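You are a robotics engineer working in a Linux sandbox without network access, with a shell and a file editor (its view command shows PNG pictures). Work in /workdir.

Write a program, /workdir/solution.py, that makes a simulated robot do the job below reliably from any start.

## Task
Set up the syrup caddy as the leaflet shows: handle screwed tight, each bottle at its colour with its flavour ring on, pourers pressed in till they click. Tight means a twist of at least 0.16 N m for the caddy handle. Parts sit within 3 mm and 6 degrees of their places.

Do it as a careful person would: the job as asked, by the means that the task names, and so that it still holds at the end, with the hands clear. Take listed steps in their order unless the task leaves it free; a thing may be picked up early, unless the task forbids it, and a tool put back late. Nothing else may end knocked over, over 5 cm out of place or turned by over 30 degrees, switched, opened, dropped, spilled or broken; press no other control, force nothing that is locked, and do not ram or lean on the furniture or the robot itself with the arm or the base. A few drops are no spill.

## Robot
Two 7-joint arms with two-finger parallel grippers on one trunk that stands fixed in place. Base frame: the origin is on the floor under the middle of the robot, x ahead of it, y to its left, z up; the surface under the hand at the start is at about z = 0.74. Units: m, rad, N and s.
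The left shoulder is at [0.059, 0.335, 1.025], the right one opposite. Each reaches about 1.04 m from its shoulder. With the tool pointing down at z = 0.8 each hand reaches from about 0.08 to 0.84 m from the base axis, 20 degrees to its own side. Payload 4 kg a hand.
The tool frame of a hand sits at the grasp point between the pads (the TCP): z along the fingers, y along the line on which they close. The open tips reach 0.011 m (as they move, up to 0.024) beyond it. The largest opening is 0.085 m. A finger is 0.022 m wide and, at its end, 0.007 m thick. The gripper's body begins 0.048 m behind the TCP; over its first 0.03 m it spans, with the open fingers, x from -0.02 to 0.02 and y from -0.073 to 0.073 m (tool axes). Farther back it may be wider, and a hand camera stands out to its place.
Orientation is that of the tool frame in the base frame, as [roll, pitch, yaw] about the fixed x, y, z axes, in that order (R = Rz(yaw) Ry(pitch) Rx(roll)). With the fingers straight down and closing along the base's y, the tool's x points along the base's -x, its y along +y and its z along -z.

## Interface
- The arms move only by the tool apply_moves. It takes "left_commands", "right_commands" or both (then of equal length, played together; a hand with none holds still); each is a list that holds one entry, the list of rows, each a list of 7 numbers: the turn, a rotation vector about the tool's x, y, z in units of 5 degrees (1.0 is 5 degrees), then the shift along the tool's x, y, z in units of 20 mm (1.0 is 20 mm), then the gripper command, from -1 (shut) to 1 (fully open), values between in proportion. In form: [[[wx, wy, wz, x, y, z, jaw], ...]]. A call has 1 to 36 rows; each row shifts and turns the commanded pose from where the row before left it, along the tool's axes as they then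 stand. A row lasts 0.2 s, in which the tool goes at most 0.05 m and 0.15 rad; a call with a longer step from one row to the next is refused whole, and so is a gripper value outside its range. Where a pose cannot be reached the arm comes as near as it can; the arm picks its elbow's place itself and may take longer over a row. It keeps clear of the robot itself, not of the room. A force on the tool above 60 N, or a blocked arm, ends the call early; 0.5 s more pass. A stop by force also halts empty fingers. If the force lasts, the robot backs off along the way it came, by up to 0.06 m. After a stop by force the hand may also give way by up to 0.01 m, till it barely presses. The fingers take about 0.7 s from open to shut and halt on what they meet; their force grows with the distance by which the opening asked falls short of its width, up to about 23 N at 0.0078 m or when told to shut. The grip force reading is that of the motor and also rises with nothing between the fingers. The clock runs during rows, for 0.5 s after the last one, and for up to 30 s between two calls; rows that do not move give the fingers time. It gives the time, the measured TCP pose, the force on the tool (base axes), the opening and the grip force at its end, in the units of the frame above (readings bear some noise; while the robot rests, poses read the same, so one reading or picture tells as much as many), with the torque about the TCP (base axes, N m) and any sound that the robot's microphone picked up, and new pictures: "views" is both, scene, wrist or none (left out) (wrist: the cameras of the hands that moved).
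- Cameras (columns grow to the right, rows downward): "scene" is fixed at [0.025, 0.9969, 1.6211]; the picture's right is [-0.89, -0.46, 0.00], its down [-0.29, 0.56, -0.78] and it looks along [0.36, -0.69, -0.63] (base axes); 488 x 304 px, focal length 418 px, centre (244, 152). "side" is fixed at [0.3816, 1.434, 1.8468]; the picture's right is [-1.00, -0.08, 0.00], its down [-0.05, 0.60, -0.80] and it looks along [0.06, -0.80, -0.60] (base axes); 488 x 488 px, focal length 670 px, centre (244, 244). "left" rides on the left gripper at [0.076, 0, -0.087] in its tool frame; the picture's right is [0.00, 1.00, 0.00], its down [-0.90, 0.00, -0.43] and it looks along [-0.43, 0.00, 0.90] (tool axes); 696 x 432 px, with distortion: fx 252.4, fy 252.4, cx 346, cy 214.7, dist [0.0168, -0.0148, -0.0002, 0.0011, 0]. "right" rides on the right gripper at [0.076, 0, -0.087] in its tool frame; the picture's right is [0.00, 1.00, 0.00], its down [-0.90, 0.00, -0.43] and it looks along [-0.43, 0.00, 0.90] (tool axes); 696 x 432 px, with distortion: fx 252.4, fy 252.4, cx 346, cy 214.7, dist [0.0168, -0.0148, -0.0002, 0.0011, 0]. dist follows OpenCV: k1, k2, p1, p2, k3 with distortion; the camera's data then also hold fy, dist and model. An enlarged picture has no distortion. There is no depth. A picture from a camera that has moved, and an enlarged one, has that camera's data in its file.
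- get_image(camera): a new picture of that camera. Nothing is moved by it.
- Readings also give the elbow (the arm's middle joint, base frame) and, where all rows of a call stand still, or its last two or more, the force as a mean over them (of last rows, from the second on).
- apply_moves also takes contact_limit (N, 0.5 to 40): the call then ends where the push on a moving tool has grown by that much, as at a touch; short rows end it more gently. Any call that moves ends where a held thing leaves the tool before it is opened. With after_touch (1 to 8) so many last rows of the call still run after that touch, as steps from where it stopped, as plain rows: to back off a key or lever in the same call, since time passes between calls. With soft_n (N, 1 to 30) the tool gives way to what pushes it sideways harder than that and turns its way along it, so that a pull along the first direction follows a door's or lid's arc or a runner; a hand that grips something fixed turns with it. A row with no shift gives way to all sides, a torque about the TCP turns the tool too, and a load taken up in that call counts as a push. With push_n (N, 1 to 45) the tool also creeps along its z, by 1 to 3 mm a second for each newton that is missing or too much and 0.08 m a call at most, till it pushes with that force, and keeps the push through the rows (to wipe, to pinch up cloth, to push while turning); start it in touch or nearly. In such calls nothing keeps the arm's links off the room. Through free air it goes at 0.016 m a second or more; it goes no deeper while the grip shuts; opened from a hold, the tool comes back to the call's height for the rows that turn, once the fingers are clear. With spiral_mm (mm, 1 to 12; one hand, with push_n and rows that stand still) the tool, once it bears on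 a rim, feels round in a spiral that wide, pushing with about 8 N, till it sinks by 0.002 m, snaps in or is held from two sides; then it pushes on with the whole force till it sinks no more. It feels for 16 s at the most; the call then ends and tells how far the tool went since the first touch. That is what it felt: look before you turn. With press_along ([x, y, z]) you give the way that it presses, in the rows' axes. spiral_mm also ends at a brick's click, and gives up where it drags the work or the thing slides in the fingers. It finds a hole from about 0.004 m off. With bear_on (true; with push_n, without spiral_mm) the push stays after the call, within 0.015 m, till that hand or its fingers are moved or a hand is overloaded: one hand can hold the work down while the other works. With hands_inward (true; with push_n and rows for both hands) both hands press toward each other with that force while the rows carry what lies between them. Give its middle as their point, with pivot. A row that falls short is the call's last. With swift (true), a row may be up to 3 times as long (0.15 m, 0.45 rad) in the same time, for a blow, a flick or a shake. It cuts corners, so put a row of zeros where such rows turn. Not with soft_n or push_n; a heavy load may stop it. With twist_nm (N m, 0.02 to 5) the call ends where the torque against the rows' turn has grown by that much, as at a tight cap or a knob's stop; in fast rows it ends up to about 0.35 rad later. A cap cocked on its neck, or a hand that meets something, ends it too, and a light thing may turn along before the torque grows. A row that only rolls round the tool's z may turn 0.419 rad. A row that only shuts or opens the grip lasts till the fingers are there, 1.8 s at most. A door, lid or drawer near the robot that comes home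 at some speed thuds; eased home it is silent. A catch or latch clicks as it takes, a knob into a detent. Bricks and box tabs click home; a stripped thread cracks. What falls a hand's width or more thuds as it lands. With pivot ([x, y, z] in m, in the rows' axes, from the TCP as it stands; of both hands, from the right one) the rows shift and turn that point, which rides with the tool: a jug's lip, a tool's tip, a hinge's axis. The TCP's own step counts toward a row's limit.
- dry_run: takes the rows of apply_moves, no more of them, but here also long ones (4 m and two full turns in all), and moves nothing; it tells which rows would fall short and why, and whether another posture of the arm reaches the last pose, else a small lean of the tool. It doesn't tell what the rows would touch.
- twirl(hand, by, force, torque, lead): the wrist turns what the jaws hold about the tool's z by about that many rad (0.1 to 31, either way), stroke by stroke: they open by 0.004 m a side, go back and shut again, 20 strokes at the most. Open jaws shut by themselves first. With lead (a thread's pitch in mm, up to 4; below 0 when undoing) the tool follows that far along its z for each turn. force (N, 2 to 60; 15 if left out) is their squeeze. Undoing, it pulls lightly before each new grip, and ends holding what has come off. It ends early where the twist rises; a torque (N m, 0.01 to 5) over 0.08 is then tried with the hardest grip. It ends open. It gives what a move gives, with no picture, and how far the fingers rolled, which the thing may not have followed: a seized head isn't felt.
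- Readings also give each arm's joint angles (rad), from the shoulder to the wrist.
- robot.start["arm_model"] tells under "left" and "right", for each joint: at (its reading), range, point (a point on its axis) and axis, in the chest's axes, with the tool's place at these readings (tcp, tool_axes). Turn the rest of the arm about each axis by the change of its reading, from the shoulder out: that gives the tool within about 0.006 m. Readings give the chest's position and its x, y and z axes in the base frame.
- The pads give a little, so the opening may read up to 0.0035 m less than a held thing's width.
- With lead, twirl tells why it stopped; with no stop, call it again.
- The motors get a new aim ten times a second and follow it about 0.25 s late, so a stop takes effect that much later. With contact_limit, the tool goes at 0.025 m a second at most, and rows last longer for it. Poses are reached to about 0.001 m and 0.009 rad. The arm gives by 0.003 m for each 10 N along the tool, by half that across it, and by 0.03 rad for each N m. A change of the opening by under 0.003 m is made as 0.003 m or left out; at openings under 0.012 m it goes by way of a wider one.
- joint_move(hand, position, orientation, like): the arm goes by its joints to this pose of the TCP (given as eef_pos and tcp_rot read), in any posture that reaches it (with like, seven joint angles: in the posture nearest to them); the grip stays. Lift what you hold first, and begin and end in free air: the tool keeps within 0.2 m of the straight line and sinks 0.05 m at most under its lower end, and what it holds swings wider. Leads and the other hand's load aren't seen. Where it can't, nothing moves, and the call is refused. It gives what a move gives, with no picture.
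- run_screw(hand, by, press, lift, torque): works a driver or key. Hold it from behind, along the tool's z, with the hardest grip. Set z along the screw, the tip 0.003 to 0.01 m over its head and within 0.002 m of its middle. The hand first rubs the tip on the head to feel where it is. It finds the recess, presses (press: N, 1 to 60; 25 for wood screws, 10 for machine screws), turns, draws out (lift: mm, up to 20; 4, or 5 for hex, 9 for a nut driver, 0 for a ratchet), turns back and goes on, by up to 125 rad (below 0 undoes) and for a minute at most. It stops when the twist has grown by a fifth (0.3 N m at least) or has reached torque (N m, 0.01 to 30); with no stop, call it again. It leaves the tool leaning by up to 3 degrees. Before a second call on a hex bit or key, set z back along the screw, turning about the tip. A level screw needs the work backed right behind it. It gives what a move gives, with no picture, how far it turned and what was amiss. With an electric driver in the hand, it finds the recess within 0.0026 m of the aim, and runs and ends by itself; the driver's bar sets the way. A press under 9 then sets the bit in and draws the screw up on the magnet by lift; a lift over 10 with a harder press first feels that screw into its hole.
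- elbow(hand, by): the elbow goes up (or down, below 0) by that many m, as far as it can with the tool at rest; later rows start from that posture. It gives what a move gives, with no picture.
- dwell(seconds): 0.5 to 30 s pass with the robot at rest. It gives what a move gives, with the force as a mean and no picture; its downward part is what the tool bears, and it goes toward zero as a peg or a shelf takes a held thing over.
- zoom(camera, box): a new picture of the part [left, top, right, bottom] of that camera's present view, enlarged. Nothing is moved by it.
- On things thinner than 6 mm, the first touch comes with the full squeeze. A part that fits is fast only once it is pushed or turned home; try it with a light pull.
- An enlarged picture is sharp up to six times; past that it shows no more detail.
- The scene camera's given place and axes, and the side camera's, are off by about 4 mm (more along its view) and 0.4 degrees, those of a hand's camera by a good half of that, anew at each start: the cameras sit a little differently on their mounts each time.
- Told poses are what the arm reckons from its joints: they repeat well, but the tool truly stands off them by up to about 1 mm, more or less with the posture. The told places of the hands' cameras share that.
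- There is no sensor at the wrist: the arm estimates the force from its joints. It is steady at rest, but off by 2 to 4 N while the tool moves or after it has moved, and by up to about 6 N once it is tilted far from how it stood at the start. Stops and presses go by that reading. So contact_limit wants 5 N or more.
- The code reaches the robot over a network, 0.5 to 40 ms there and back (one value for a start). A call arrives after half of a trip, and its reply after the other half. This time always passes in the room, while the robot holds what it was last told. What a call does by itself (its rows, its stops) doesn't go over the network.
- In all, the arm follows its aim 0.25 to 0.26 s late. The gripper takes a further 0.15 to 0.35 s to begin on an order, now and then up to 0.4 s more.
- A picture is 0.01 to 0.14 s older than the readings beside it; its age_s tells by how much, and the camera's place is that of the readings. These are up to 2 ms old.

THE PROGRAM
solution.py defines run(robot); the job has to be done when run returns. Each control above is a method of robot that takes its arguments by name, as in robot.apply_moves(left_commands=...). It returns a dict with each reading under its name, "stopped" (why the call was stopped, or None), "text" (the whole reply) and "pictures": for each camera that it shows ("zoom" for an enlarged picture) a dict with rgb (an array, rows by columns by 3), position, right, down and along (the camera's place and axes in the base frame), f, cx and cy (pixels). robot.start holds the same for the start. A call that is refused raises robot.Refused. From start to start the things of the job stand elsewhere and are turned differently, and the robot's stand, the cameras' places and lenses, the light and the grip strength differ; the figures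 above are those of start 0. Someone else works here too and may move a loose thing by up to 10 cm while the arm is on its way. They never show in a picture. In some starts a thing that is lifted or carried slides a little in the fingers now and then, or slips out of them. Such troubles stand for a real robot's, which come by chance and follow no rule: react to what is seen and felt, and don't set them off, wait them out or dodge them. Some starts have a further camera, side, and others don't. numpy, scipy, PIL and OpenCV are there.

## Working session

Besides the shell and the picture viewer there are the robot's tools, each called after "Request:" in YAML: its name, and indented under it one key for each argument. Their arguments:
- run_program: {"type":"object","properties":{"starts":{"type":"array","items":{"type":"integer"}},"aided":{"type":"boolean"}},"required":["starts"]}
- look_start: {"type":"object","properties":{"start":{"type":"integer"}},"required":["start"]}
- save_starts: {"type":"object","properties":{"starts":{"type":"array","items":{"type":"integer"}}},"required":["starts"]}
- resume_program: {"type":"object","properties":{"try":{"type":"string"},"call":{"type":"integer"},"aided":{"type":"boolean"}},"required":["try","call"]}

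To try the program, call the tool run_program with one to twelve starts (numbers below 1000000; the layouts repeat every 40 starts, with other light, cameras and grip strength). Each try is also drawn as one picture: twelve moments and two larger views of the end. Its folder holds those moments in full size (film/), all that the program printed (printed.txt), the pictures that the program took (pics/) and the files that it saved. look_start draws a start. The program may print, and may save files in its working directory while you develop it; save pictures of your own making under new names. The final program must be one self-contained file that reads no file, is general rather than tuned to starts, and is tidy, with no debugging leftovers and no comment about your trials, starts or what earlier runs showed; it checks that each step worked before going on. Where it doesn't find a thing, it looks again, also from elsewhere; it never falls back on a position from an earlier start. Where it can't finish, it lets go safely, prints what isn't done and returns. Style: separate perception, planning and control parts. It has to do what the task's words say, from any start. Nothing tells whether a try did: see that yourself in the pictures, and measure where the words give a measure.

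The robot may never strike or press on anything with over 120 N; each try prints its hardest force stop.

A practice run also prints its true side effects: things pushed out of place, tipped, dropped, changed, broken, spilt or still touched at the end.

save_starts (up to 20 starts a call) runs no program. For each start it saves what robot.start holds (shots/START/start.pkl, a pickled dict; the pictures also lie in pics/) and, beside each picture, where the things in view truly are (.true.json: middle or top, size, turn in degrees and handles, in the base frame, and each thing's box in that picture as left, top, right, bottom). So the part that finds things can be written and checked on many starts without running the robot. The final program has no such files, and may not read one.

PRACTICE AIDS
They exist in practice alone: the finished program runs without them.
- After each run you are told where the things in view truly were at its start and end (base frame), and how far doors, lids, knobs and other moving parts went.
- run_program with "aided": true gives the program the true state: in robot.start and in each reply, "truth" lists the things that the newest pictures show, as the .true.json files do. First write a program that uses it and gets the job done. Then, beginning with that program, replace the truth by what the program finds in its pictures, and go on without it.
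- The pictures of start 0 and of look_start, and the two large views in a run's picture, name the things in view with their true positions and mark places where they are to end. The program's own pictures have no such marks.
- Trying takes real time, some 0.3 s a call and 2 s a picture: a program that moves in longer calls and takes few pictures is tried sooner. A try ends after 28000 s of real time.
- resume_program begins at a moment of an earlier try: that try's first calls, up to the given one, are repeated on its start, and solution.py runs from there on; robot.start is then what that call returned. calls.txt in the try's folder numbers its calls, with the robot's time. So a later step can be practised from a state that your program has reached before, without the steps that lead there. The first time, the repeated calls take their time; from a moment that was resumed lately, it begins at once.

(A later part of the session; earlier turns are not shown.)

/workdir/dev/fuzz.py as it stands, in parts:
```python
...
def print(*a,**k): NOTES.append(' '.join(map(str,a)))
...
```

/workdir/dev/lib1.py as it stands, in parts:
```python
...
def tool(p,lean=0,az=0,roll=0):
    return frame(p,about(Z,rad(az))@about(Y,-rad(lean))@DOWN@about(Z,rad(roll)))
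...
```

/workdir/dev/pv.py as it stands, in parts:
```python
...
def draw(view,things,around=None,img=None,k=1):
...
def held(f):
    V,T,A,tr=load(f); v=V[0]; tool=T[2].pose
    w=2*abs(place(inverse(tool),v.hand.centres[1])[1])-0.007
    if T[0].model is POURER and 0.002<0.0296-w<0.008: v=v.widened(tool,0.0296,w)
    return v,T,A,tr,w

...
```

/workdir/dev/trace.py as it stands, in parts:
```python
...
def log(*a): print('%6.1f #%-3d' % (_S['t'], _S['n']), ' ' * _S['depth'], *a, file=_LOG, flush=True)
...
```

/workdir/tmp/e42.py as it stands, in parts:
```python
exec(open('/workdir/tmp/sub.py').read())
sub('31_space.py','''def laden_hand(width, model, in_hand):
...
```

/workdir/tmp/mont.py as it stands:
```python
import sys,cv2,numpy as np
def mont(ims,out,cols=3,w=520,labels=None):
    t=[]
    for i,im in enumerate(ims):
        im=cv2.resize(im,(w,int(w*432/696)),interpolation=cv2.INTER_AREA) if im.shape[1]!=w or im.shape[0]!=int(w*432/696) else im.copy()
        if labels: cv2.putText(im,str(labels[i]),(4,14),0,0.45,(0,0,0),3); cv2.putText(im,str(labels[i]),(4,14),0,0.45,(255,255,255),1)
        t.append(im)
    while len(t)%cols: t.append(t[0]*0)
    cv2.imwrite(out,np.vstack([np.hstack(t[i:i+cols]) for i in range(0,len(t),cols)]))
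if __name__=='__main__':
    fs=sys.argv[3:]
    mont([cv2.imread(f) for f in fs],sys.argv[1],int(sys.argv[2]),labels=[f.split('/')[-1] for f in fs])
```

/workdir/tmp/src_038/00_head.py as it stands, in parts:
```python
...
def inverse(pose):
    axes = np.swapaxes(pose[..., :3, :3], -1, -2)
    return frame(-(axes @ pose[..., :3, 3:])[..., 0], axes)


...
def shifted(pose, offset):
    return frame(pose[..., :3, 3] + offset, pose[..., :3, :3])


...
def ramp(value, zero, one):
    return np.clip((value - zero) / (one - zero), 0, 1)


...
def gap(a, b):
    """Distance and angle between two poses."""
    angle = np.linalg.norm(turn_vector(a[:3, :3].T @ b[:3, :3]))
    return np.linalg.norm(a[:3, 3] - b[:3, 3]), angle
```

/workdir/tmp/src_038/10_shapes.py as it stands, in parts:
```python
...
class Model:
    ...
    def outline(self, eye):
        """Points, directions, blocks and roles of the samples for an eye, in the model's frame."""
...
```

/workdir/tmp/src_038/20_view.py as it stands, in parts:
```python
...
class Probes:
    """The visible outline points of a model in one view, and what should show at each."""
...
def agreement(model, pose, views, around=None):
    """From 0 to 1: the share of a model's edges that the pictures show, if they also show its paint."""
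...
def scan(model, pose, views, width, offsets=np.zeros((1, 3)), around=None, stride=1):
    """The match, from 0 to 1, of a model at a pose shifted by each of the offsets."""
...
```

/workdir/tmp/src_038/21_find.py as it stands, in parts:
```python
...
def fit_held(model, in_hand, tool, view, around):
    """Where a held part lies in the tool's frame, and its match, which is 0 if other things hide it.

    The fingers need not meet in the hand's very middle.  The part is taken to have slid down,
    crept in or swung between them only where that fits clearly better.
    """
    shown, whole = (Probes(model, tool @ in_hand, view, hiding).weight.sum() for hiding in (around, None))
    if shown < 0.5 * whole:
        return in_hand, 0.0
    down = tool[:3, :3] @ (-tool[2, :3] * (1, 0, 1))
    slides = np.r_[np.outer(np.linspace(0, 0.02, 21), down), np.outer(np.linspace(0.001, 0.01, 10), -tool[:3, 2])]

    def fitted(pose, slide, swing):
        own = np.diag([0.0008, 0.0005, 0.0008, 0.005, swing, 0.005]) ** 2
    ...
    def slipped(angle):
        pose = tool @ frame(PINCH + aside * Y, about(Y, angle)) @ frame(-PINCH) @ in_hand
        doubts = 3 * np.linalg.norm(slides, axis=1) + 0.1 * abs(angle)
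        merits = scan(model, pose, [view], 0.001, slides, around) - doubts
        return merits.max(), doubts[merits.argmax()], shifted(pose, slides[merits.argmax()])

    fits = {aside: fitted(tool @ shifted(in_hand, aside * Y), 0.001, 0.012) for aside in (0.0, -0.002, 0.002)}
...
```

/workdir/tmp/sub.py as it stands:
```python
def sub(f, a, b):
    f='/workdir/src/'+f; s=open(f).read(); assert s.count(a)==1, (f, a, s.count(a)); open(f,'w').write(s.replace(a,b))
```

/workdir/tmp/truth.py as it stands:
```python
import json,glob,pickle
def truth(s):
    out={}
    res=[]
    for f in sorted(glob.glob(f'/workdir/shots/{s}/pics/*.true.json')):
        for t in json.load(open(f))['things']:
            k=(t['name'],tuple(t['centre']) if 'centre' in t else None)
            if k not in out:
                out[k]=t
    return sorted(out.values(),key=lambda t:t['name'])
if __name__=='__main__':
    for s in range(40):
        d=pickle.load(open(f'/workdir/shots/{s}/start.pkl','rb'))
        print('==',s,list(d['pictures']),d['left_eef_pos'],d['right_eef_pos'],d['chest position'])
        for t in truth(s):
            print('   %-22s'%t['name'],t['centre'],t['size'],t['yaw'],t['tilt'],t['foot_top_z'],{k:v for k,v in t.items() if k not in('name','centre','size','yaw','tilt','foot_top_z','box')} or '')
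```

```bash
cd /workdir && export OMP_NUM_THREADS=1 OPENBLAS_NUM_THREADS=1 && sed -n '174,232p' runs/038_start234/log.txt | cut -c1-170 | grep -v "apply l"; cat > tmp/t89.py <<'EOF'
exec(open('/workdir/dev/pv.py').read())
ims=[]
for n in ('178','182','186','192'):
    v,T,A,tr,w=held(f'/workdir/runs/038_start234/fits/{n}_held.pkl')
    print(n,[round(t.match,2) for t in T],[round(agreement(t.model,t.pose,[v],A),2) for t in T[:2]])
    ims.append(np.vstack([cv2.resize(draw(v,[(t.model,t.pose)],A),(480,298)) for t in T[:2]]))
cv2.imwrite('/workdir/tmp/v.png',np.hstack(ims))
EOF
python3 tmp/t89.py
```

```text
 562.0 #194     = fit_held bottle/gra m0.59 [0.4401 0.1205 0.8131] t10 h-110 ERR[1.1 2.5 8.1] t18 y-32 d[-5.3 -0.  -7.3] 9.6deg 
 565.4 #197     !! TROUBLE in slide the hand was held up on its way
 565.4 #197    = placing left h0.056 at [0.353 0.185 0.799] lean 52 cam+0.8 out [0.    0.    0.022] 
 565.4 #197    > put 
 565.4 #197     = placing left h0.056 at [0.352 0.186 0.799] lean 52 cam+0.8 out [0.    0.    0.022] 
 566.4 #198     = route 2 legs 
 569.1 #201     = fit_held bottle/gra m0.57 [0.3498 0.1812 0.8207] t1 h-110 ERR[1.8 4.2 7.7] t8 y-31 d[ 0.1 -0.  -0.4] 0.6deg 
 570.3 #203     = fit_held bottle/gra m0.50 [0.3503 0.1817 0.8112] t10 h-110 ERR[2.3 4.7 7.2] t7 y-31 d[6.3 0.  7.1] 10.5deg 
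 573.8 #206     !! TROUBLE in slide the hand was held up on its way
 573.8 #206    = placing left h0.056 at [0.411 0.005 0.799] lean 42 cam+0.7 out [0.    0.    0.022] 
 573.8 #206    > put 
 573.8 #206     = placing left h0.056 at [0.411 0.005 0.799] lean 42 cam+0.7 out [0.    0.    0.022] 
 574.7 #207     = route 2 legs 
 578.2 #210     = fit_held bottle/gra m0.52 [0.4099 0.0011 0.8196] t0 h-100 ERR[0.9 4.1 7.6] t17 y-22 d[-0.3  0.   0.2] 0.2deg 
 579.3 #212     = fit_held bottle/gra m0.52 [0.4104 0.0014 0.8121] t0 h-100 ERR[0.4 3.4 7.1] t17 y-22 d[ 0.1  0.  -0.2] 0.0deg 
 582.7 #215     !! TROUBLE in slide the hand was held up on its way
 582.7 #215    = placing NONE 
 582.7 #215    = placing left h0.056 at [0.338 0.001 0.766] lean 48 cam-0.7 out [0.    0.    0.022] 
 582.7 #215    > put 
 582.7 #215     = placing left h0.056 at [0.338 0.001 0.766] lean 48 cam-0.7 out [0.    0.    0.022] 
 583.5 #216     = route 2 legs 
 593.5 #219     = fit_held bottle/gra m0.78 [0.3382 0.0016 0.7785] t105 h180 ERR[-7.8 -0.4 -1.5] t107 y125 d[-5.1  0.3 -8.7] 15.4deg 
 593.5 #219     = placing left h0.056 at [0.341 0.001 0.772] lean 32 cam-0.5 out [0.    0.    0.022] 
 596.8 #222     = fit_held bottle/gra m0.70 [0.339  0.001  0.7851] t90 h-180 ERR[-8.   0.   1.1] t91 y174 d[-0.4  0.2 -0.3] 0.2deg 
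 598.1 #224     = fit_held bottle/gra m0.66 [0.3397 0.002  0.7758] t90 h180 ERR[-8.3  1.   0.8] t91 y174 d[0.  0.1 0.3] 0.1deg 
 601.0 #226     = _lower 0.6 mm 
 604.6 #229   > set_down 
 604.6 #229  > _advance =================== bottle grape
 612.2 #233   = _close_look grape bottle bottle/gra m0.82 [ 0.3457 -0.0005  0.7624] t90 h-180 ERR[-1.3  0.5  0.4] t90 y180 
 612.2 #233   = transfer NONE 
 612.2 #233   = transfer right h0.056 at [ 0.341 -0.001  0.773] lean 30 cam-0.5 out [0.    0.    0.047] -> TABLE [0.35  0.121 0.74 ] (1.2s)
 612.2 #233   > pick grape bottle
 623.0 #237    = followed bottle/gra m0.80 [ 0.3451 -0.0005  0.7623] t90 h-180 ERR[-1.9  0.5  0.3] t90 y180 d[-0.5 -0.  -0.1] 
 625.6 #238    . apply r {'contact_limit': 7} [ 0.3416 -0.0001  0.7729] F [-1.8, -0.6, 0.4] Tz 0.34 w 0.0564 0.1 
 628.7 #241    = fit_held bottle/gra m0.75 [ 0.3447 -0.0009  0.8093] t90 h-180 ERR[-1.3  0.1 -0.7] t90 y181 d[0.7 0.1 1.4] 0.7deg 
 628.7 #241   > put 
 628.7 #241    = placing right h0.056 at [0.352 0.11  0.802] lean 59 cam+0.9 out [0.    0.    0.022] 
 628.7 #241    = route 2 legs 
 628.7 #241    REFUSED joint_move {'hand': 'right', 'position': [0.29679443397476146, 0.02655276910812754, 1.0238139628097604], 'like': [0.3491714002589817, 0.27158318744
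 628.7 #241    !! TROUBLE in travel joint_move was refused: it found no way there; nothing moved
 628.7 #241    REFUSED joint_move {'hand': 'right', 'position': [0.35025771090089997, 0.06645916016101283, 0.881220174841847], 'like': [0.7680857001294908, 0.423791593724
 628.7 #241    !! TROUBLE in travel joint_move was refused: it found no way there; nothing moved
 639.5 #246    = fit_held bottle/gra m0.52 [0.3513 0.1207 0.8196] t0 h100 ERR[ 2.3 -0.3  1.6] t0 y179 d[-0.6  1.6 -0.5] 0.1deg 
 640.6 #247    . apply r {'contact_limit': 9} [0.3507 0.1106 0.816 ] F [0.6, 0.2, -1.1] Tz 0.14 w 0.0436 31.4 
 640.6 #248    = fit_held bottle/gra m0.49 [0.3499 0.1212 0.812 ] t0 h100 ERR[1.9 0.2 2. ] t1 y179 d[ 0.1 -0.4 -0.1] 0.1deg 
178 [0.0, np.float64(0.79), 0.0] [np.float64(0.67), np.float64(0.78)]
182 [0.0, np.float64(0.46), 0.0] [np.float64(0.31), np.float64(0.46)]
186 [0.0, np.float64(0.45), 0.0] [np.float64(0.32), np.float64(0.46)]
192 [0.0, np.float64(0.52), 0.0] [np.float64(0.51), np.float64(0.53)]
```

View /workdir/tmp/v.png

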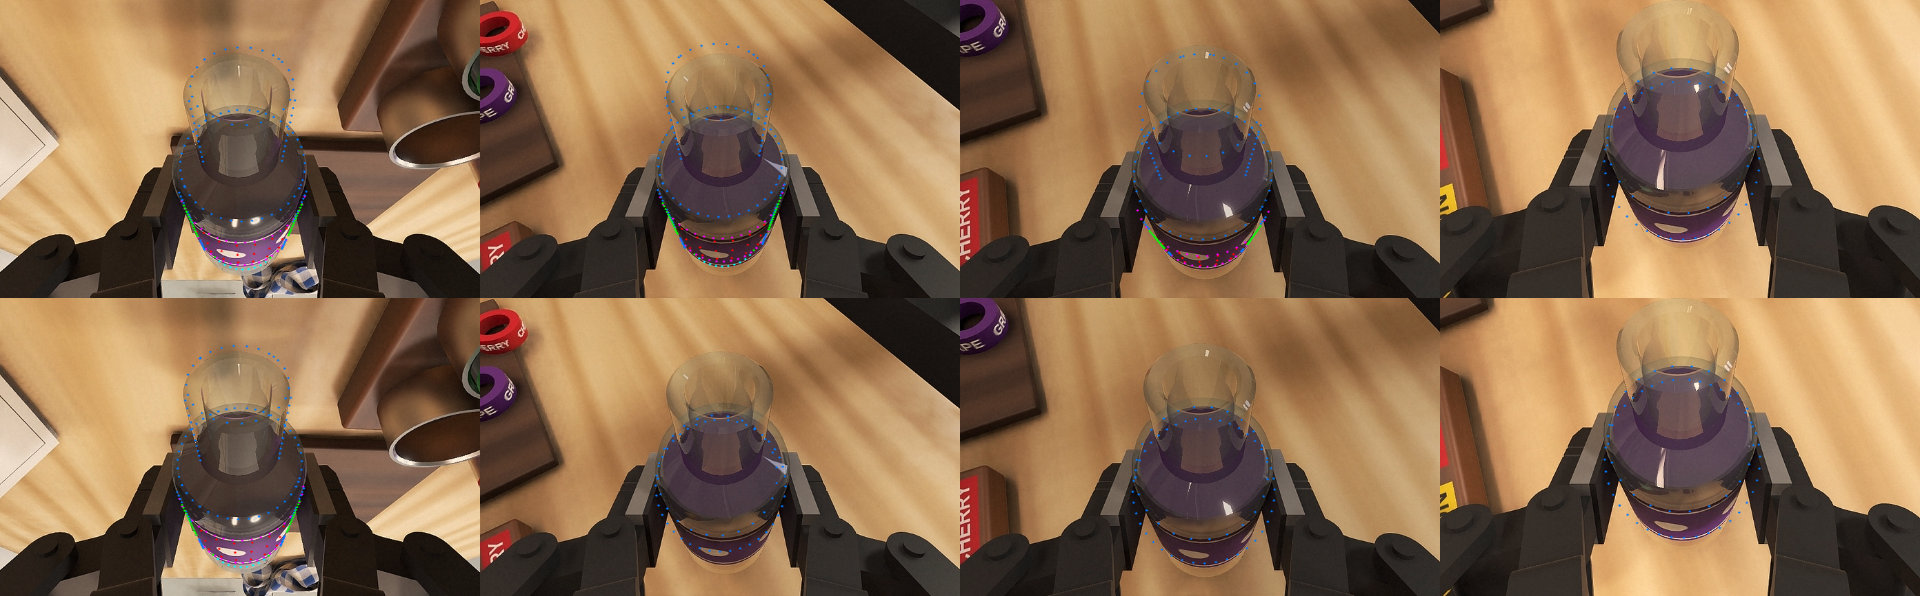

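```bash
cd /workdir && python3 - <<'EOF'
import re,glob
rows=[]
for f in sorted(glob.glob('runs/0[23]*_start*/log.txt')):
    for l in open(f):
        m=re.search(r'#(\d+)\s+= fit_held (\w+)/\w+ m([\d.]+) .* t(\d+) h\S+ ERR\[(.*?)\] t(\d+) .* ([\d.]+)deg',l)
        if m: rows.append((f.split('/')[1],m[1],m[2],float(m[3]),int(m[4]),m[5],int(m[6]),float(m[7])))
print(len(rows))
import collections
print(collections.Counter(r[2] for r in rows))
for r in rows:
    if r[7]>5 and r[0]>='030': print(r,'OK' if abs(r[4]-r[6])<5 else 'WRONG')
EOF
grep -n "^def agreement" -B2 -A14 src/20_view.py src/21_find.py; grep -n "^def scan" -A22 src/2*.py; grep -n "^class Probes" -A75 src/2*.py
```

```text
5400
Counter({'pourer': 1741, 'bottle': 1694, 'ring': 1575, 'handle': 390})
('030_start79', '395', 'pourer', 0.7, 5, '-0.6  0.4 -1.9', 4, 5.1) OK
('031_start41', '31', 'pourer', 0.47, 81, '2.9 3.3 9.6', 97, 9.2) WRONG
('032_start45', '179', 'bottle', 0.42, 6, ' 1.4 -2.9  7.2', 5, 5.8) OK
('032_start45', '237', 'ring', 0.93, 5, '-1.1  2.6 -2.6', 1, 5.1) OK
('032_start45', '765', 'ring', 0.46, 83, '-3.  -0.5 -0.4', 92, 7.1) WRONG
('032_start47', '287', 'ring', 0.68, 158, ' 4.5  0.  -1.2', 60, 5.1) WRONG
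('032_start54', '357', 'ring', 0.4, 32, ' 1.5  4.4 -2.1', 158, 31.6) WRONG
('032_start54', '607', 'pourer', 0.66, 6, '-0.4  0.4 -5.9', 1, 6.3) WRONG
('032_start60', '189', 'bottle', 0.68, 9, '-0.1  1.1  7.5', 2, 8.3) WRONG
('032_start65', '174', 'bottle', 0.52, 10, '-2.2 -3.2 21.8', 174, 9.0) WRONG
('032_start65', '180', 'bottle', 0.56, 11, ' 1.6 -7.3 24.5', 175, 10.6) WRONG
('033_start125', '188', 'bottle', 0.76, 6, ' 0.9 -0.3  3.8', 0, 6.3) WRONG
('033_start140', '177', 'bottle', 0.7, 84, '-2.9  0.6 -0.1', 90, 6.5) WRONG
('034_start136', '272', 'ring', 0.54, 83, '-0.9  1.2 -1.1', 90, 6.7) WRONG
('034_start148', '618', 'pourer', 0.7, 9, '-1.3 -1.1  0.9', 0, 8.7) WRONG
('034_start46', '661', 'pourer', 0.35, 82, '-3.   0.5 -6.8', 84, 7.8) OK
('034_start54', '1010', 'pourer', 0.64, 96, ' 2.7 -0.5 -1.2', 91, 6.3) WRONG
('034_start54', '1012', 'pourer', 0.82, 84, ' 2.7 -0.4 -1.5', 84, 6.1) OK
('034_start60', '1237', 'handle', 0.71, 9, '14.1  6.  -1.4', 5, 8.1) OK
('036_start216', '333', 'ring', 0.95, 5, '-0.3 -0.6 -0.8', 0, 5.2) WRONG
('036_start220', '175', 'bottle', 0.67, 84, '-2.2  0.  -0.1', 90, 6.1) WRONG
('036_start221', '380', 'pourer', 0.72, 7, ' 2.  -2.9 -3.3', 4, 6.5) OK
('037_start224', '198', 'bottle', 0.7, 6, ' 0.7 -0.7  3.4', 0, 5.9) WRONG
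('037_start227', '307', 'ring', 0.24, 36, '-2.4  1.3 17.1', 0, 35.6) WRONG
('037_start230', '39', 'pourer', 0.68, 140, ' -2.6 -15.6 -21.2', 114, 24.9) WRONG
('037_start232', '178', 'bottle', 0.41, 76, '-0.2 -4.   2.5', 69, 17.4) WRONG
('037_start232', '183', 'bottle', 0.85, 6, ' 2.7 -2.9  0.4', 7, 6.1) OK
('037_start262', '423', 'pourer', 0.56, 78, ' 1.5 -0.6 -1.6', 90, 12.1) WRONG
('038_start233', '517', 'pourer', 0.5, 6, '-0.6 -2.9 -5.8', 0, 5.4) WRONG
('038_start234', '182', 'bottle', 0.46, 20, '1.7 1.8 2.7', 0, 20.3) WRONG
('038_start234', '184', 'bottle', 0.61, 15, '1.4 1.8 5.1', 20, 14.8) WRONG
('038_start234', '186', 'bottle', 0.45, 12, '2.2 5.  5.7', 6, 12.0) WRONG
('038_start234', '194', 'bottle', 0.59, 10, '1.1 2.5 8.1', 18, 9.6) WRONG
('038_start234', '203', 'bottle', 0.5, 10, '2.3 4.7 7.2', 7, 10.5) OK
('038_start234', '219', 'bottle', 0.78, 105, '-7.8 -0.4 -1.5', 107, 15.4) OK
('038_start235', '113', 'bottle', 0.25, 16, '-6.4 17.5 33.7', 8, 16.0) WRONG
src/20_view.py-178-
src/20_view.py-179-
src/20_view.py:180:def agreement(model, pose, views, around=None):
src/20_view.py-181-    """From 0 to 1: the share of a model's edges that the pictures show, if they also show its paint."""
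src/20_view.py-182-    totals = np.array([0.0, 4.0, 4.0, 10.0])
src/20_view.py-183-    for view in views:
src/20_view.py-184-        probes = Probes(model, pose, view, around)
src/20_view.py-185-        if len(probes.points):
src/20_view.py-186-            totals += probes.tally(pose, 0.001 * (len(views) > 1))
src/20_view.py-187-    return totals[0] / totals[1] * ramp(totals[2] / totals[3], 0.0, 0.3)
src/20_view.py-188-
src/20_view.py-189-
src/20_view.py-190-def facing(views, model, pose):
src/20_view.py-191-    """The views that show a good part of a thing."""
src/20_view.py-192-    return [view for view in views if view.sees(place(pose, model.skin)).mean() > 0.35]
src/20_view.py-193-
src/20_view.py-194-
src/20_view.py:195:def scan(model, pose, views, width, offsets=np.zeros((1, 3)), around=None, stride=1):
src/20_view.py-196-    """The match, from 0 to 1, of a model at a pose shifted by each of the offsets."""
src/20_view.py-197-    total, count = np.zeros(len(offsets)), 1e-9
src/20_view.py-198-    for view in views:
src/20_view.py-199-        probes = Probes(model, pose, view, around, stride)
src/20_view.py-200-        if len(probes.points):
src/20_view.py-201-            world, _, normals = probes.normals(pose)
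src/20_view.py-202-            pixels = view.project(world + offsets[:, None])
src/20_view.py-203-            span = max(1.3, width * view.scale(world.mean(0)))
src/20_view.py-204-            total += probes.responses(pixels, normals, span) @ probes.weight
src/20_view.py-205-            count += probes.weight.sum()
src/20_view.py-206-    return total / (count + 8.0 / stride)
src/20_view.py-207-
src/20_view.py-208-
src/20_view.py-209-def refine(model, pose, views, widths, spreads, around=None, prior=None):
src/20_view.py-210-    """Fit a pose to the pictures' edges, searching within ever smaller widths.
src/20_view.py-211-
src/20_view.py-212-    The six spreads (m, rad; along the base axes, or a 6 x 6 covariance) say how far the pose
src/20_view.py-213-    may be from the prior one.  Each view may be a little off as a whole.
src/20_view.py-214-    """
src/20_view.py-215-    prior = pose if prior is None else prior
src/20_view.py-216-    stiffness = np.linalg.inv(spreads if np.ndim(spreads) == 2 else np.diag(np.square(spreads)))
src/20_view.py-217-    slack = np.zeros((len(views), 2))
src/20_view.py:107:class Probes:
src/20_view.py-108-    """The visible outline points of a model in one view, and what should show at each."""
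src/20_view.py-109-
src/20_view.py-110-    def __init__(self, model, pose, view, around=None, stride=1):
src/20_view.py-111-        points, ways, blocks, roles = (a[::stride] for a in model.outline(place(inverse(pose), view.eye)))
src/20_view.py-112-        self.model, self.view = model, view
src/20_view.py-113-        world = place(pose, points)
src/20_view.py-114-        across = np.cross(ways @ pose[:3, :3].T, unit(world - view.eye))
src/20_view.py-115-        length, across = np.where(roles == FILL, 1.0, np.linalg.norm(across, axis=1)), unit(across)
src/20_view.py-116-        own = model.solid.only(model.solid.paints != "glass").at(pose)
src/20_view.py-117-        reach, paints = Solid.union([own] + self._nearby(place(pose, model.middle), around)).first_hits(
src/20_view.py-118-            view.eye, unit(np.r_[world - 3e-4 * across, world + 3e-4 * across] - view.eye))
src/20_view.py-119-        reach, paints = reach.reshape(2, -1), paints.reshape(2, -1)
src/20_view.py-120-        seen = (reach.max(0) > np.linalg.norm(world - view.eye, axis=1) - 0.001) & view.sees(world)
src/20_view.py-121-        toned, glass = paints == model.tone, model.solid.paints[blocks] == "glass"
src/20_view.py-122-        seen &= toned.all(0) | (roles != FILL)
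src/20_view.py-123-        sign = (toned[0] * 1.0 - toned[1]) * (roles == EDGE) * ~glass
src/20_view.py-124-        faint = glass | (paints[0] == paints[1])
src/20_view.py-125-        weight = length * np.where((sign != 0) | (roles != EDGE), 1.0, np.where(faint, 0.25, 0.6))
src/20_view.py-126-        self.points, self.ways, self.roles = points[seen], ways[seen], roles[seen]
src/20_view.py-127-        self.sign, self.weight = sign[seen], weight[seen]
src/20_view.py-128-
src/20_view.py-129-    def _nearby(self, middle, around):
src/20_view.py-130-        solids = [s for s in (around, self.view.hand) if s is not None]
src/20_view.py-131-        ray = unit(middle - self.view.eye)
src/20_view.py-132-        return [s.only((np.linalg.norm(np.cross(s.centres - middle, ray), axis=1) < s.bounds + self.model.radius)
src/20_view.py-133-                       & (s.paints != "room")) for s in solids]
src/20_view.py-134-
src/20_view.py-135-    def normals(self, pose):
src/20_view.py-136-        """World points, their pixels and the outline's normals in the picture."""
src/20_view.py-137-        world = place(pose, self.points)
src/20_view.py-138-        pixels = self.view.project(world)
src/20_view.py-139-        way = unit(self.view.project(world + 1e-4 * self.ways @ pose[:3, :3].T) - pixels)
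src/20_view.py-140-        return world, pixels, np.c_[way[:, 1], -way[:, 0]]
src/20_view.py-141-
src/20_view.py-142-    def responses(self, pixels, normals, width, sharp=False):
src/20_view.py-143-        """From 0 to 1, how well the picture agrees with each probe at the given pixels."""
src/20_view.py-144-        before, on, after = (self.view.sample(self.model.tone, width / 2, pixels + k * width * normals)
src/20_view.py-145-                             for k in (-1, 0, 1))
src/20_view.py-146-        step = before - after
src/20_view.py-147-        contrast = np.sqrt((step[..., :3] ** 2).sum(-1))
src/20_view.py-148-        contrast = contrast / (contrast + (0.3 if sharp else 0.15))
src/20_view.py-149-        toned = self.sign * step[..., 3]
src/20_view.py-150-        if sharp:
src/20_view.py-151-            toned = contrast * ramp(toned, -0.3, 0.15)
src/20_view.py-152-        ridge = np.maximum((on - (before + after) / 2)[..., :3].mean(-1), 0)
src/20_view.py-153-        edge = np.where(self.sign != 0, toned, contrast)
src/20_view.py-154-        return np.choose(self.roles, [edge, ridge / (ridge + 0.08), on[..., 3] * (not sharp)])
src/20_view.py-155-
src/20_view.py-156-    def crisp_edges(self, pixels, normals, reach):
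src/20_view.py-157-        """From 0 to 1, whether a crisp edge runs the right way at each whole pixel across each probe."""
src/20_view.py-158-        across, along = np.arange(-reach - 3, reach + 4)[:, None, None, None], np.array([-1.5, 0.0, 1.5])[:, None, None]
src/20_view.py-159-        grid = pixels + across * normals + along * np.c_[normals[:, 1], -normals[:, 0]]
src/20_view.py-160-        patch = np.sqrt(self.view.sample(self.model.tone, 1, grid)[..., :3])
src/20_view.py-161-        step = np.linalg.norm((patch[2:] - patch[:-2]).mean(1), axis=-1)
src/20_view.py-162-        skew = np.linalg.norm(patch[3:-3, 2] - patch[3:-3, 0], axis=-1) / 1.5
src/20_view.py-163-        peak = step[2:-2] - np.minimum(step[:-4], step[4:])
src/20_view.py-164-        return ramp(peak, 0.008, 0.025) * ramp(skew / (step[2:-2] + 1e-6), 0.45, 0.2)
src/20_view.py-165-
src/20_view.py-166-    def tally(self, pose, play):
src/20_view.py-167-        """Edges found and expected, paint found and expected; the view may be off by the play in m."""
src/20_view.py-168-        world, pixels, normals = self.normals(pose)
src/20_view.py-169-        scale, fill = self.view.scale(world.mean(0)), self.roles == FILL
src/20_view.py-170-        slack, shifts = int(max(1, round(0.0004 * scale))), lattice(play * scale, max(1.0, play * scale / 3))[:, :2]
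src/20_view.py-171-        steps = np.round(shifts @ normals.T).astype(int)
src/20_view.py-172-        reach = slack + np.abs(steps).max()
src/20_view.py-173-        crisp = cv2.dilate(self.crisp_edges(pixels, normals, reach), np.ones((2 * slack + 1, 1)))
src/20_view.py-174-        weight, painted = self.weight * ~fill, fill | (self.sign != 0)
src/20_view.py-175-        found = np.take_along_axis(crisp, steps + reach, 0) @ weight
src/20_view.py-176-        inside = pixels + shifts[found.argmax()] - (self.sign * max(1.5, 0.001 * scale))[:, None] * normals
src/20_view.py-177-        return found.max(), weight.sum(), self.view.sample(self.model.tone, 1, inside)[:, 3] @ painted, painted.sum()
src/20_view.py-178-
src/20_view.py-179-
src/20_view.py-180-def agreement(model, pose, views, around=None):
src/20_view.py-181-    """From 0 to 1: the share of a model's edges that the pictures show, if they also show its paint."""
src/20_view.py-182-    totals = np.array([0.0, 4.0, 4.0, 10.0])
```

```bash
cd /workdir && export OMP_NUM_THREADS=1 OPENBLAS_NUM_THREADS=1 && python3 - <<'EOF'
import re,glob
for f in sorted(glob.glob('runs/0[123]*_start*/log.txt')):
    prev=None
    for l in open(f):
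        if '> pick' in l: prev=None
        m=re.search(r'#(\d+)\s+= fit_held (\w+)/\w+ m([\d.]+) .* t(\d+) h\S+ ERR\[(.*?)\] t(\d+) .* ([\d.]+)deg',l)
        if m:
            ok=abs(int(m[4])-int(m[6]))<4; ch=float(m[7])
            if prev!='bad' and ((ch>6 and ok) or (not ok and abs(int(m[4])-int(m[6]))>7 and ch<4)):
                print('TRUE SWING' if ok else 'missed?',f.split('/')[1],m[1],m[2],m[3],'est',m[4],'true',m[6],'chg',ch,m[5])
            prev='ok' if ok else 'bad'
EOF
ls tmp/*.py | xargs grep -l "fit_held" | tr '\n' ' '
```

```text
missed? 013_start6 111 handle 0.67 est 0 true 82 chg 0.0  10.3  60.6 -56.3
TRUE SWING 013_start6 737 bottle 0.42 est 6 true 3 chg 6.3   1.   -0.8 -11.3
missed? 013_start6 739 bottle 0.43 est 0 true 9 chg 0.4   0.2  -1.7 -10.4
missed? 018_start1 796 pourer 0.29 est 2 true 29 chg 2.1   3.   15.1 -14.2
missed? 018_start26 300 ring 0.43 est 10 true 1 chg 0.1  0.6 -1.5 -0.4
missed? 018_start26 306 ring 0.43 est 0 true 17 chg 0.2 -0.  -1.4 -0.5
missed? 019_start0 573 pourer 0.36 est 0 true 13 chg 0.1 -3.3  3.1  5.3
TRUE SWING 019_start2 102 bottle 0.77 est 61 true 58 chg 29.6 -2.3  1.4 -1.5
TRUE SWING 019_start2 106 bottle 0.70 est 13 true 16 chg 13.1  0.6 -3.  -4.8
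TRUE SWING 019_start2 244 bottle 0.71 est 65 true 63 chg 26.4 -5.9 -0.1  3.1
TRUE SWING 019_start2 249 bottle 0.75 est 19 true 19 chg 19.8  0.9 -0.7 -1.3
missed? 019_start37 151 bottle 0.26 est 0 true 11 chg 0.1  0.  -9.2 -2.2
TRUE SWING 020_start12 98 bottle 0.76 est 10 true 11 chg 9.7 -1.1 -2.4 -2.1
TRUE SWING 020_start18 214 bottle 0.69 est 70 true 67 chg 21.1 0.2 1.1 1.1
TRUE SWING 020_start18 220 bottle 0.80 est 27 true 27 chg 27.0  3.7  0.3 -4.2
TRUE SWING 027_start29 177 bottle 0.78 est 62 true 59 chg 29.1 -0.  -2.9 -0.1
TRUE SWING 027_start29 208 bottle 0.59 est 64 true 62 chg 27.8 -5.  -0.4 -0.6
TRUE SWING 029_start82 503 pourer 0.79 est 91 true 90 chg 7.6 -1.8  2.1 -0.5
missed? 032_start54 350 ring 0.31 est 93 true 75 chg 0.5 -0.7 -4.1  0.5
missed? 032_start57 368 ring 0.71 est 179 true 0 chg 0.3  2.3  0.3 -0.5
missed? 032_start63 547 pourer 0.53 est 104 true 90 chg 0.8 -1.9  2.9 -4. 
missed? 033_start154 176 bottle 0.55 est 3 true 178 chg 1.6  0.  -0.5 22.1
missed? 034_start136 734 ring 0.39 est 93 true 165 chg 2.6   3.6 -21.   28.7
TRUE SWING 034_start46 661 pourer 0.35 est 82 true 84 chg 7.8 -3.   0.5 -6.8
missed? 034_start60 959 handle 0.39 est 0 true 11 chg 0.2  4.3  0.7 -0.4
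TRUE SWING 036_start221 380 pourer 0.72 est 7 true 4 chg 6.5  2.  -2.9 -3.3
missed? 038_start234 210 bottle 0.52 est 0 true 17 chg 0.2 0.9 4.1 7.6
tmp/21_before37.py tmp/h1.py tmp/solution_020.py tmp/t11.py tmp/t12.py tmp/t31.py tmp/t34.py tmp/t47.py tmp/t52.py 
```

```bash
cd /workdir && export OMP_NUM_THREADS=1 OPENBLAS_NUM_THREADS=1 && cat > tmp/t90.py <<'EOF'
exec(open('/workdir/dev/pv.py').read())
C=[('038_start234',182,'W'),('038_start234',184,'T'),('038_start234',186,'W'),('038_start234',194,'?'),('038_start234',219,'T'),('037_start230',39,'W'),('037_start232',178,'W'),('037_start262',423,'W'),('034_start148',618,'W'),('032_start60',189,'W'),('031_start41',31,'W'),('027_start29',177,'T'),('027_start29',208,'T'),('020_start18',214,'T'),('020_start18',220,'T'),('019_start2',102,'T'),('019_start2',106,'T'),('020_start12',98,'T'),('029_start82',503,'T')]
for r,n,k in C:
    f=f'/workdir/runs/{r}/fits/{n:03d}_held.pkl'
    if not _os.path.exists(f): print(r,n,'-'); continue
    v,T,A,tr,w=held(f); m=T[0].model; tool=T[2].pose
    ih,match=fit_held(m,inverse(tool)@T[0].pose,tool,v,A)
    W=lambda p:Probes(m,p,v,A).weight.sum()
    p=tool@ih
    print(r,n,k,m.kind,'w prior %.0f new %.0f'%(W(T[0].pose),W(p)),'match prior %.2f new %.2f'%(agreement(m,T[0].pose,[v],A),match),'scan %.2f %.2f'%(scan(m,T[0].pose,[v],0.0007,around=A)[0],scan(m,p,[v],0.0007,around=A)[0]),'chg %.0f'%np.degrees(gap(p,T[0].pose)[1]))
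EOF
python3 tmp/t90.py
```

```text
038_start234 182 W bottle w prior 95 new 16 match prior 0.31 new 0.45 scan 0.17 0.26 chg 20
038_start234 184 T bottle w prior 16 new 70 match prior 0.45 new 0.62 scan 0.27 0.31 chg 15
038_start234 186 W bottle w prior 72 new 16 match prior 0.32 new 0.47 scan 0.16 0.27 chg 12
038_start234 194 ? bottle w prior 16 new 16 match prior 0.50 new 0.50 scan 0.29 0.30 chg 0
038_start234 219 T bottle w prior 16 new 87 match prior 0.30 new 0.77 scan 0.24 0.35 chg 15
037_start230 39 W pourer w prior 123 new 122 match prior 0.53 new 0.69 scan 0.39 0.54 chg 25
037_start232 178 W bottle w prior 129 new 131 match prior 0.07 new 0.32 scan 0.16 0.33 chg 19
037_start262 423 W pourer w prior 127 new 130 match prior 0.40 new 0.54 scan 0.36 0.47 chg 12
034_start148 618 W pourer w prior 127 new 116 match prior 0.66 new 0.69 scan 0.47 0.54 chg 9
032_start60 189 W bottle w prior 30 new 16 match prior 0.66 new 0.67 scan 0.19 0.29 chg 8
031_start41 31 W pourer w prior 78 new 66 match prior 0.29 new 0.48 scan 0.34 0.55 chg 9
027_start29 177 T bottle w prior 135 new 119 match prior 0.02 new 0.77 scan 0.09 0.38 chg 29
027_start29 208 T bottle w prior 134 new 121 match prior 0.04 new 0.56 scan 0.09 0.33 chg 28
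020_start18 214 T bottle w prior 134 new 129 match prior 0.03 new 0.66 scan 0.10 0.39 chg 21
020_start18 220 T bottle w prior 128 new 104 match prior 0.03 new 0.80 scan 0.10 0.43 chg 27
019_start2 102 T bottle w prior 134 new 117 match prior 0.03 new 0.76 scan 0.10 0.39 chg 30
019_start2 106 T bottle w prior 118 new 98 match prior 0.12 new 0.65 scan 0.18 0.32 chg 16
020_start12 98 T bottle w prior 130 new 129 match prior 0.37 new 0.75 scan 0.25 0.54 chg 10
029_start82 503 T pourer w prior 128 new 128 match prior 0.34 new 0.78 scan 0.39 0.53 chg 8
```

```bash
cd /workdir && export OMP_NUM_THREADS=1 OPENBLAS_NUM_THREADS=1 && cat > tmp/e43.py <<'EOF'
exec(open('/workdir/tmp/sub.py').read())
sub('21_find.py','''    crept in or swung between them only where that fits clearly better.
''','''    crept in or swung between them only where that fits clearly better, and not by hiding its outline.
''')
sub('21_find.py','''        return merits.max(), doubts[merits.argmax()], shifted(pose, slides[merits.argmax()])
''','''        pose = shifted(pose, slides[merits.argmax()])
        hidden = ramp(Probes(model, pose, view, around).weight.sum() / shown, 0.6, 0.0)
        return merits.max() - 0.3 * hidden, doubts[merits.argmax()] + 0.3 * abs(angle) + 0.5 * hidden, pose
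''')
EOF
python3 tmp/e43.py; awk 'length>120' src/*.py; python3 tmp/t90.py; grep -n "^def ramp" -A4 src/*.py
```

```text
038_start234 182 W bottle w prior 95 new 97 match prior 0.31 new 0.34 scan 0.17 0.15 chg 0
038_start234 184 T bottle w prior 16 new 16 match prior 0.45 new 0.44 scan 0.27 0.27 chg 0
038_start234 186 W bottle w prior 72 new 70 match prior 0.32 new 0.31 scan 0.16 0.17 chg 0
038_start234 194 ? bottle w prior 16 new 16 match prior 0.50 new 0.50 scan 0.29 0.30 chg 0
038_start234 219 T bottle w prior 16 new 16 match prior 0.30 new 0.64 scan 0.24 0.33 chg 4
037_start230 39 W pourer w prior 123 new 125 match prior 0.53 new 0.51 scan 0.39 0.42 chg 1
037_start232 178 W bottle w prior 129 new 128 match prior 0.07 new 0.15 scan 0.16 0.21 chg 0
037_start262 423 W pourer w prior 127 new 125 match prior 0.40 new 0.47 scan 0.36 0.37 chg 0
034_start148 618 W pourer w prior 127 new 126 match prior 0.66 new 0.66 scan 0.47 0.47 chg 0
032_start60 189 W bottle w prior 30 new 30 match prior 0.66 new 0.64 scan 0.19 0.21 chg 0
031_start41 31 W pourer w prior 78 new 66 match prior 0.29 new 0.48 scan 0.34 0.55 chg 9
027_start29 177 T bottle w prior 135 new 119 match prior 0.02 new 0.77 scan 0.09 0.38 chg 29
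027_start29 208 T bottle w prior 134 new 121 match prior 0.04 new 0.56 scan 0.09 0.33 chg 28
020_start18 214 T bottle w prior 134 new 129 match prior 0.03 new 0.66 scan 0.10 0.39 chg 21
020_start18 220 T bottle w prior 128 new 106 match prior 0.03 new 0.79 scan 0.10 0.39 chg 25
019_start2 102 T bottle w prior 134 new 117 match prior 0.03 new 0.76 scan 0.10 0.39 chg 30
019_start2 106 T bottle w prior 118 new 98 match prior 0.12 new 0.65 scan 0.18 0.32 chg 16
020_start12 98 T bottle w prior 130 new 129 match prior 0.37 new 0.75 scan 0.25 0.54 chg 10
029_start82 503 T pourer w prior 128 new 128 match prior 0.34 new 0.78 scan 0.39 0.53 chg 8
src/00_head.py:88:def ramp(value, zero, one):
src/00_head.py-89-    return np.clip((value - zero) / (one - zero), 0, 1)
src/00_head.py-90-
src/00_head.py-91-
src/00_head.py-92-def heading_of(vector):
```

```bash
cd /workdir && ls && grep -n "shown" src/*.py | head -40 && cat dev/build.sh
```

```text
__pycache__
dev
pics
runs
shots
solution.py
src
start0
tmp
src/21_find.py:221:    shown, whole = (Probes(model, tool @ in_hand, view, hiding).weight.sum() for hiding in (around, None))
src/21_find.py:222:    if shown < 0.5 * whole:
src/21_find.py:243:        hidden = ramp(Probes(model, pose, view, around).weight.sum() / shown, 0.6, 0.0)
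src/42_handler.py:128:        caddy, shown, _ = self._sight_past_load(hand, "caddy")
src/42_handler.py:129:        if shown < ENOUGH_OUTLINE:
#!/bin/sh
cd /workdir
if [ "$1" = final ]; then cat src/*.py > solution.py; else cat src/*.py dev/trace.py $1 > solution.py; fi
python3 -m pyflakes solution.py 2>/dev/null; python3 -m py_compile solution.py && wc -l solution.py
```

```bash
cd /workdir && diff -r tmp/src_038 src; wc -l src/*.py
```

```text
diff -r tmp/src_038/21_find.py src/21_find.py
219c219
<     crept in or swung between them only where that fits clearly better.
---
>     crept in or swung between them only where that fits clearly better, and not by hiding its outline.
242c242,244
<         return merits.max(), doubts[merits.argmax()], shifted(pose, slides[merits.argmax()])
---
>         pose = shifted(pose, slides[merits.argmax()])
>         hidden = ramp(Probes(model, pose, view, around).weight.sum() / shown, 0.6, 0.0)
>         return merits.max() - 0.3 * hidden, doubts[merits.argmax()] + 0.3 * abs(angle) + 0.5 * hidden, pose
   104 src/00_head.py
   180 src/10_shapes.py
   138 src/11_things.py
   266 src/20_view.py
   265 src/21_find.py
   102 src/22_scene.py
    81 src/30_arm.py
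   180 src/31_space.py
   277 src/32_plan.py
   223 src/40_hand.py
   154 src/41_scout.py
   232 src/42_handler.py
   231 src/50_job.py
  2433 total
```

```bash
cd /workdir && sed -n 205,265p src/21_find.py
```

```text
    lowest = place(thing.pose, model.skin)[:, 2].min()
    if abs(axes[2, 2]) > np.cos(UPRIGHT) and abs(level - lowest) < 0.007:
        pose = model.resting(thing.middle, swing_to(axes[:, 2], np.sign(axes[2, 2]) * Z) @ axes, level)
    elif lowest < TABLE_Z:
        pose = model.resting(thing.middle, axes, TABLE_Z)
    else:
        return thing
    return Thing(model, refine(model, pose, views, (0.003, 0.0015, 0.0007), FLAT, around), thing.match)


def fit_held(model, in_hand, tool, view, around):
    """Where a held part lies in the tool's frame, and its match, which is 0 if other things hide it.

    The fingers need not meet in the hand's very middle.  The part is taken to have slid down,
    crept in or swung between them only where that fits clearly better, and not by hiding its outline.
    """
    shown, whole = (Probes(model, tool @ in_hand, view, hiding).weight.sum() for hiding in (around, None))
    if shown < 0.5 * whole:
        return in_hand, 0.0
    down = tool[:3, :3] @ (-tool[2, :3] * (1, 0, 1))
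    slides = np.r_[np.outer(np.linspace(0, 0.02, 21), down), np.outer(np.linspace(0.001, 0.01, 10), -tool[:3, 2])]

    def fitted(pose, slide, swing):
        own = np.diag([0.0008, 0.0005, 0.0008, 0.005, swing, 0.005]) ** 2
        own[3:, 3:] += 0.03**2 * np.outer(in_hand[:3, 2], in_hand[:3, 2])
        lever = np.kron(np.eye(2), tool[:3, :3])
        lever[:3, 3:] = np.cross(np.eye(3), place(pose, model.middle) - place(tool, PINCH)).T @ tool[:3, :3]
        spreads = lever @ own @ lever.T
        spreads[:3, :3] += slide**2 * np.outer(down, down)
        pose = refine(model, pose, [view], (0.002, 0.001, 0.0005), spreads, around)
        match = agreement(model, pose, [view], around)
        return (match + scan(model, pose, [view], 0.0007, around=around)[0]) / 2, Thing(model, pose, match)

    def slipped(angle):
        pose = tool @ frame(PINCH + aside * Y, about(Y, angle)) @ frame(-PINCH) @ in_hand
        doubts = 3 * np.linalg.norm(slides, axis=1) + 0.1 * abs(angle)
        merits = scan(model, pose, [view], 0.001, slides, around) - doubts
        pose = shifted(pose, slides[merits.argmax()])
        hidden = ramp(Probes(model, pose, view, around).weight.sum() / shown, 0.6, 0.0)
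        return merits.max() - 0.3 * hidden, doubts[merits.argmax()] + 0.3 * abs(angle) + 0.5 * hidden, pose

    fits = {aside: fitted(tool @ shifted(in_hand, aside * Y), 0.001, 0.012) for aside in (0.0, -0.002, 0.002)}
    aside = max(fits, key=lambda aside: fits[aside][0] - 15 * abs(aside))
    to_beat, best = fits[aside][0] + 0.03, fits[aside][1]
    for _, doubt, pose in sorted(map(slipped, rad(SWINGS)), key=lambda slip: -slip[0])[:3]:
        merit, other = fitted(pose, 0.002, 0.04)
        if merit - doubt > to_beat:
            to_beat, best = merit - doubt, other
    return inverse(tool) @ best.pose, best.match


def label_order(caddy, views):
    """The flavours of the caddy's cups, read from the labels in front of them."""
    shares = np.zeros((4, 4))
    for cup, y in enumerate(CUP_PLACES):
        points = place(caddy.pose, lattice((0.004, 0.018), 0.004) + (-0.0375, y, 0.0187))
        for view in views:
            if view.sees_past_hand(points).all():
                shares[cup] += [view.sample(f, 1, view.project(points))[..., 3].mean() for f in FLAVOURS]
    order = max(itertools.permutations(range(4)), key=lambda order: np.sqrt(shares[range(4), order]).sum())
    return [FLAVOURS[i] for i in order]
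```

```bash
cd /workdir && sed -i 's/    if shown < 0.5 \* whole:/    if shown <= 0.5 * whole:/' src/21_find.py && cp -r src tmp/src_039 && dev/build.sh final && grep -nE "#|print\(|open\(|import " solution.py | head -120
```

```text
2433 solution.py
2:import contextlib
3:import copy
4:import functools
5:import itertools
6:import re
7:from dataclasses import dataclass
9:import cv2
10:import numpy as np
11:from scipy.sparse.csgraph import dijkstra
12:from scipy.spatial.transform import Rotation
15:# ======================================================================================
16:# Geometry
17:# ======================================================================================
287:# ======================================================================================
288:# The things of the job (lengths in m; a part's frame is at its foot, z along its axis)
289:# ======================================================================================
397:# Edges of one pad of the open hand in the tool frame: start, end, and the way to the darker side.
425:# ======================================================================================
426:# Perception
427:# ======================================================================================
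1058:# ======================================================================================
1059:# Planning
1060:# ======================================================================================
1596:# ======================================================================================
1597:# Control
1598:# ======================================================================================
2205:# ======================================================================================
2206:# The job
2207:# ======================================================================================
2288:                print(f"Setback: {trouble}")
2423:        print("Not done: " + ", ".join(undone) if undone else "The caddy is set up.")
2431:        print(trouble)
```

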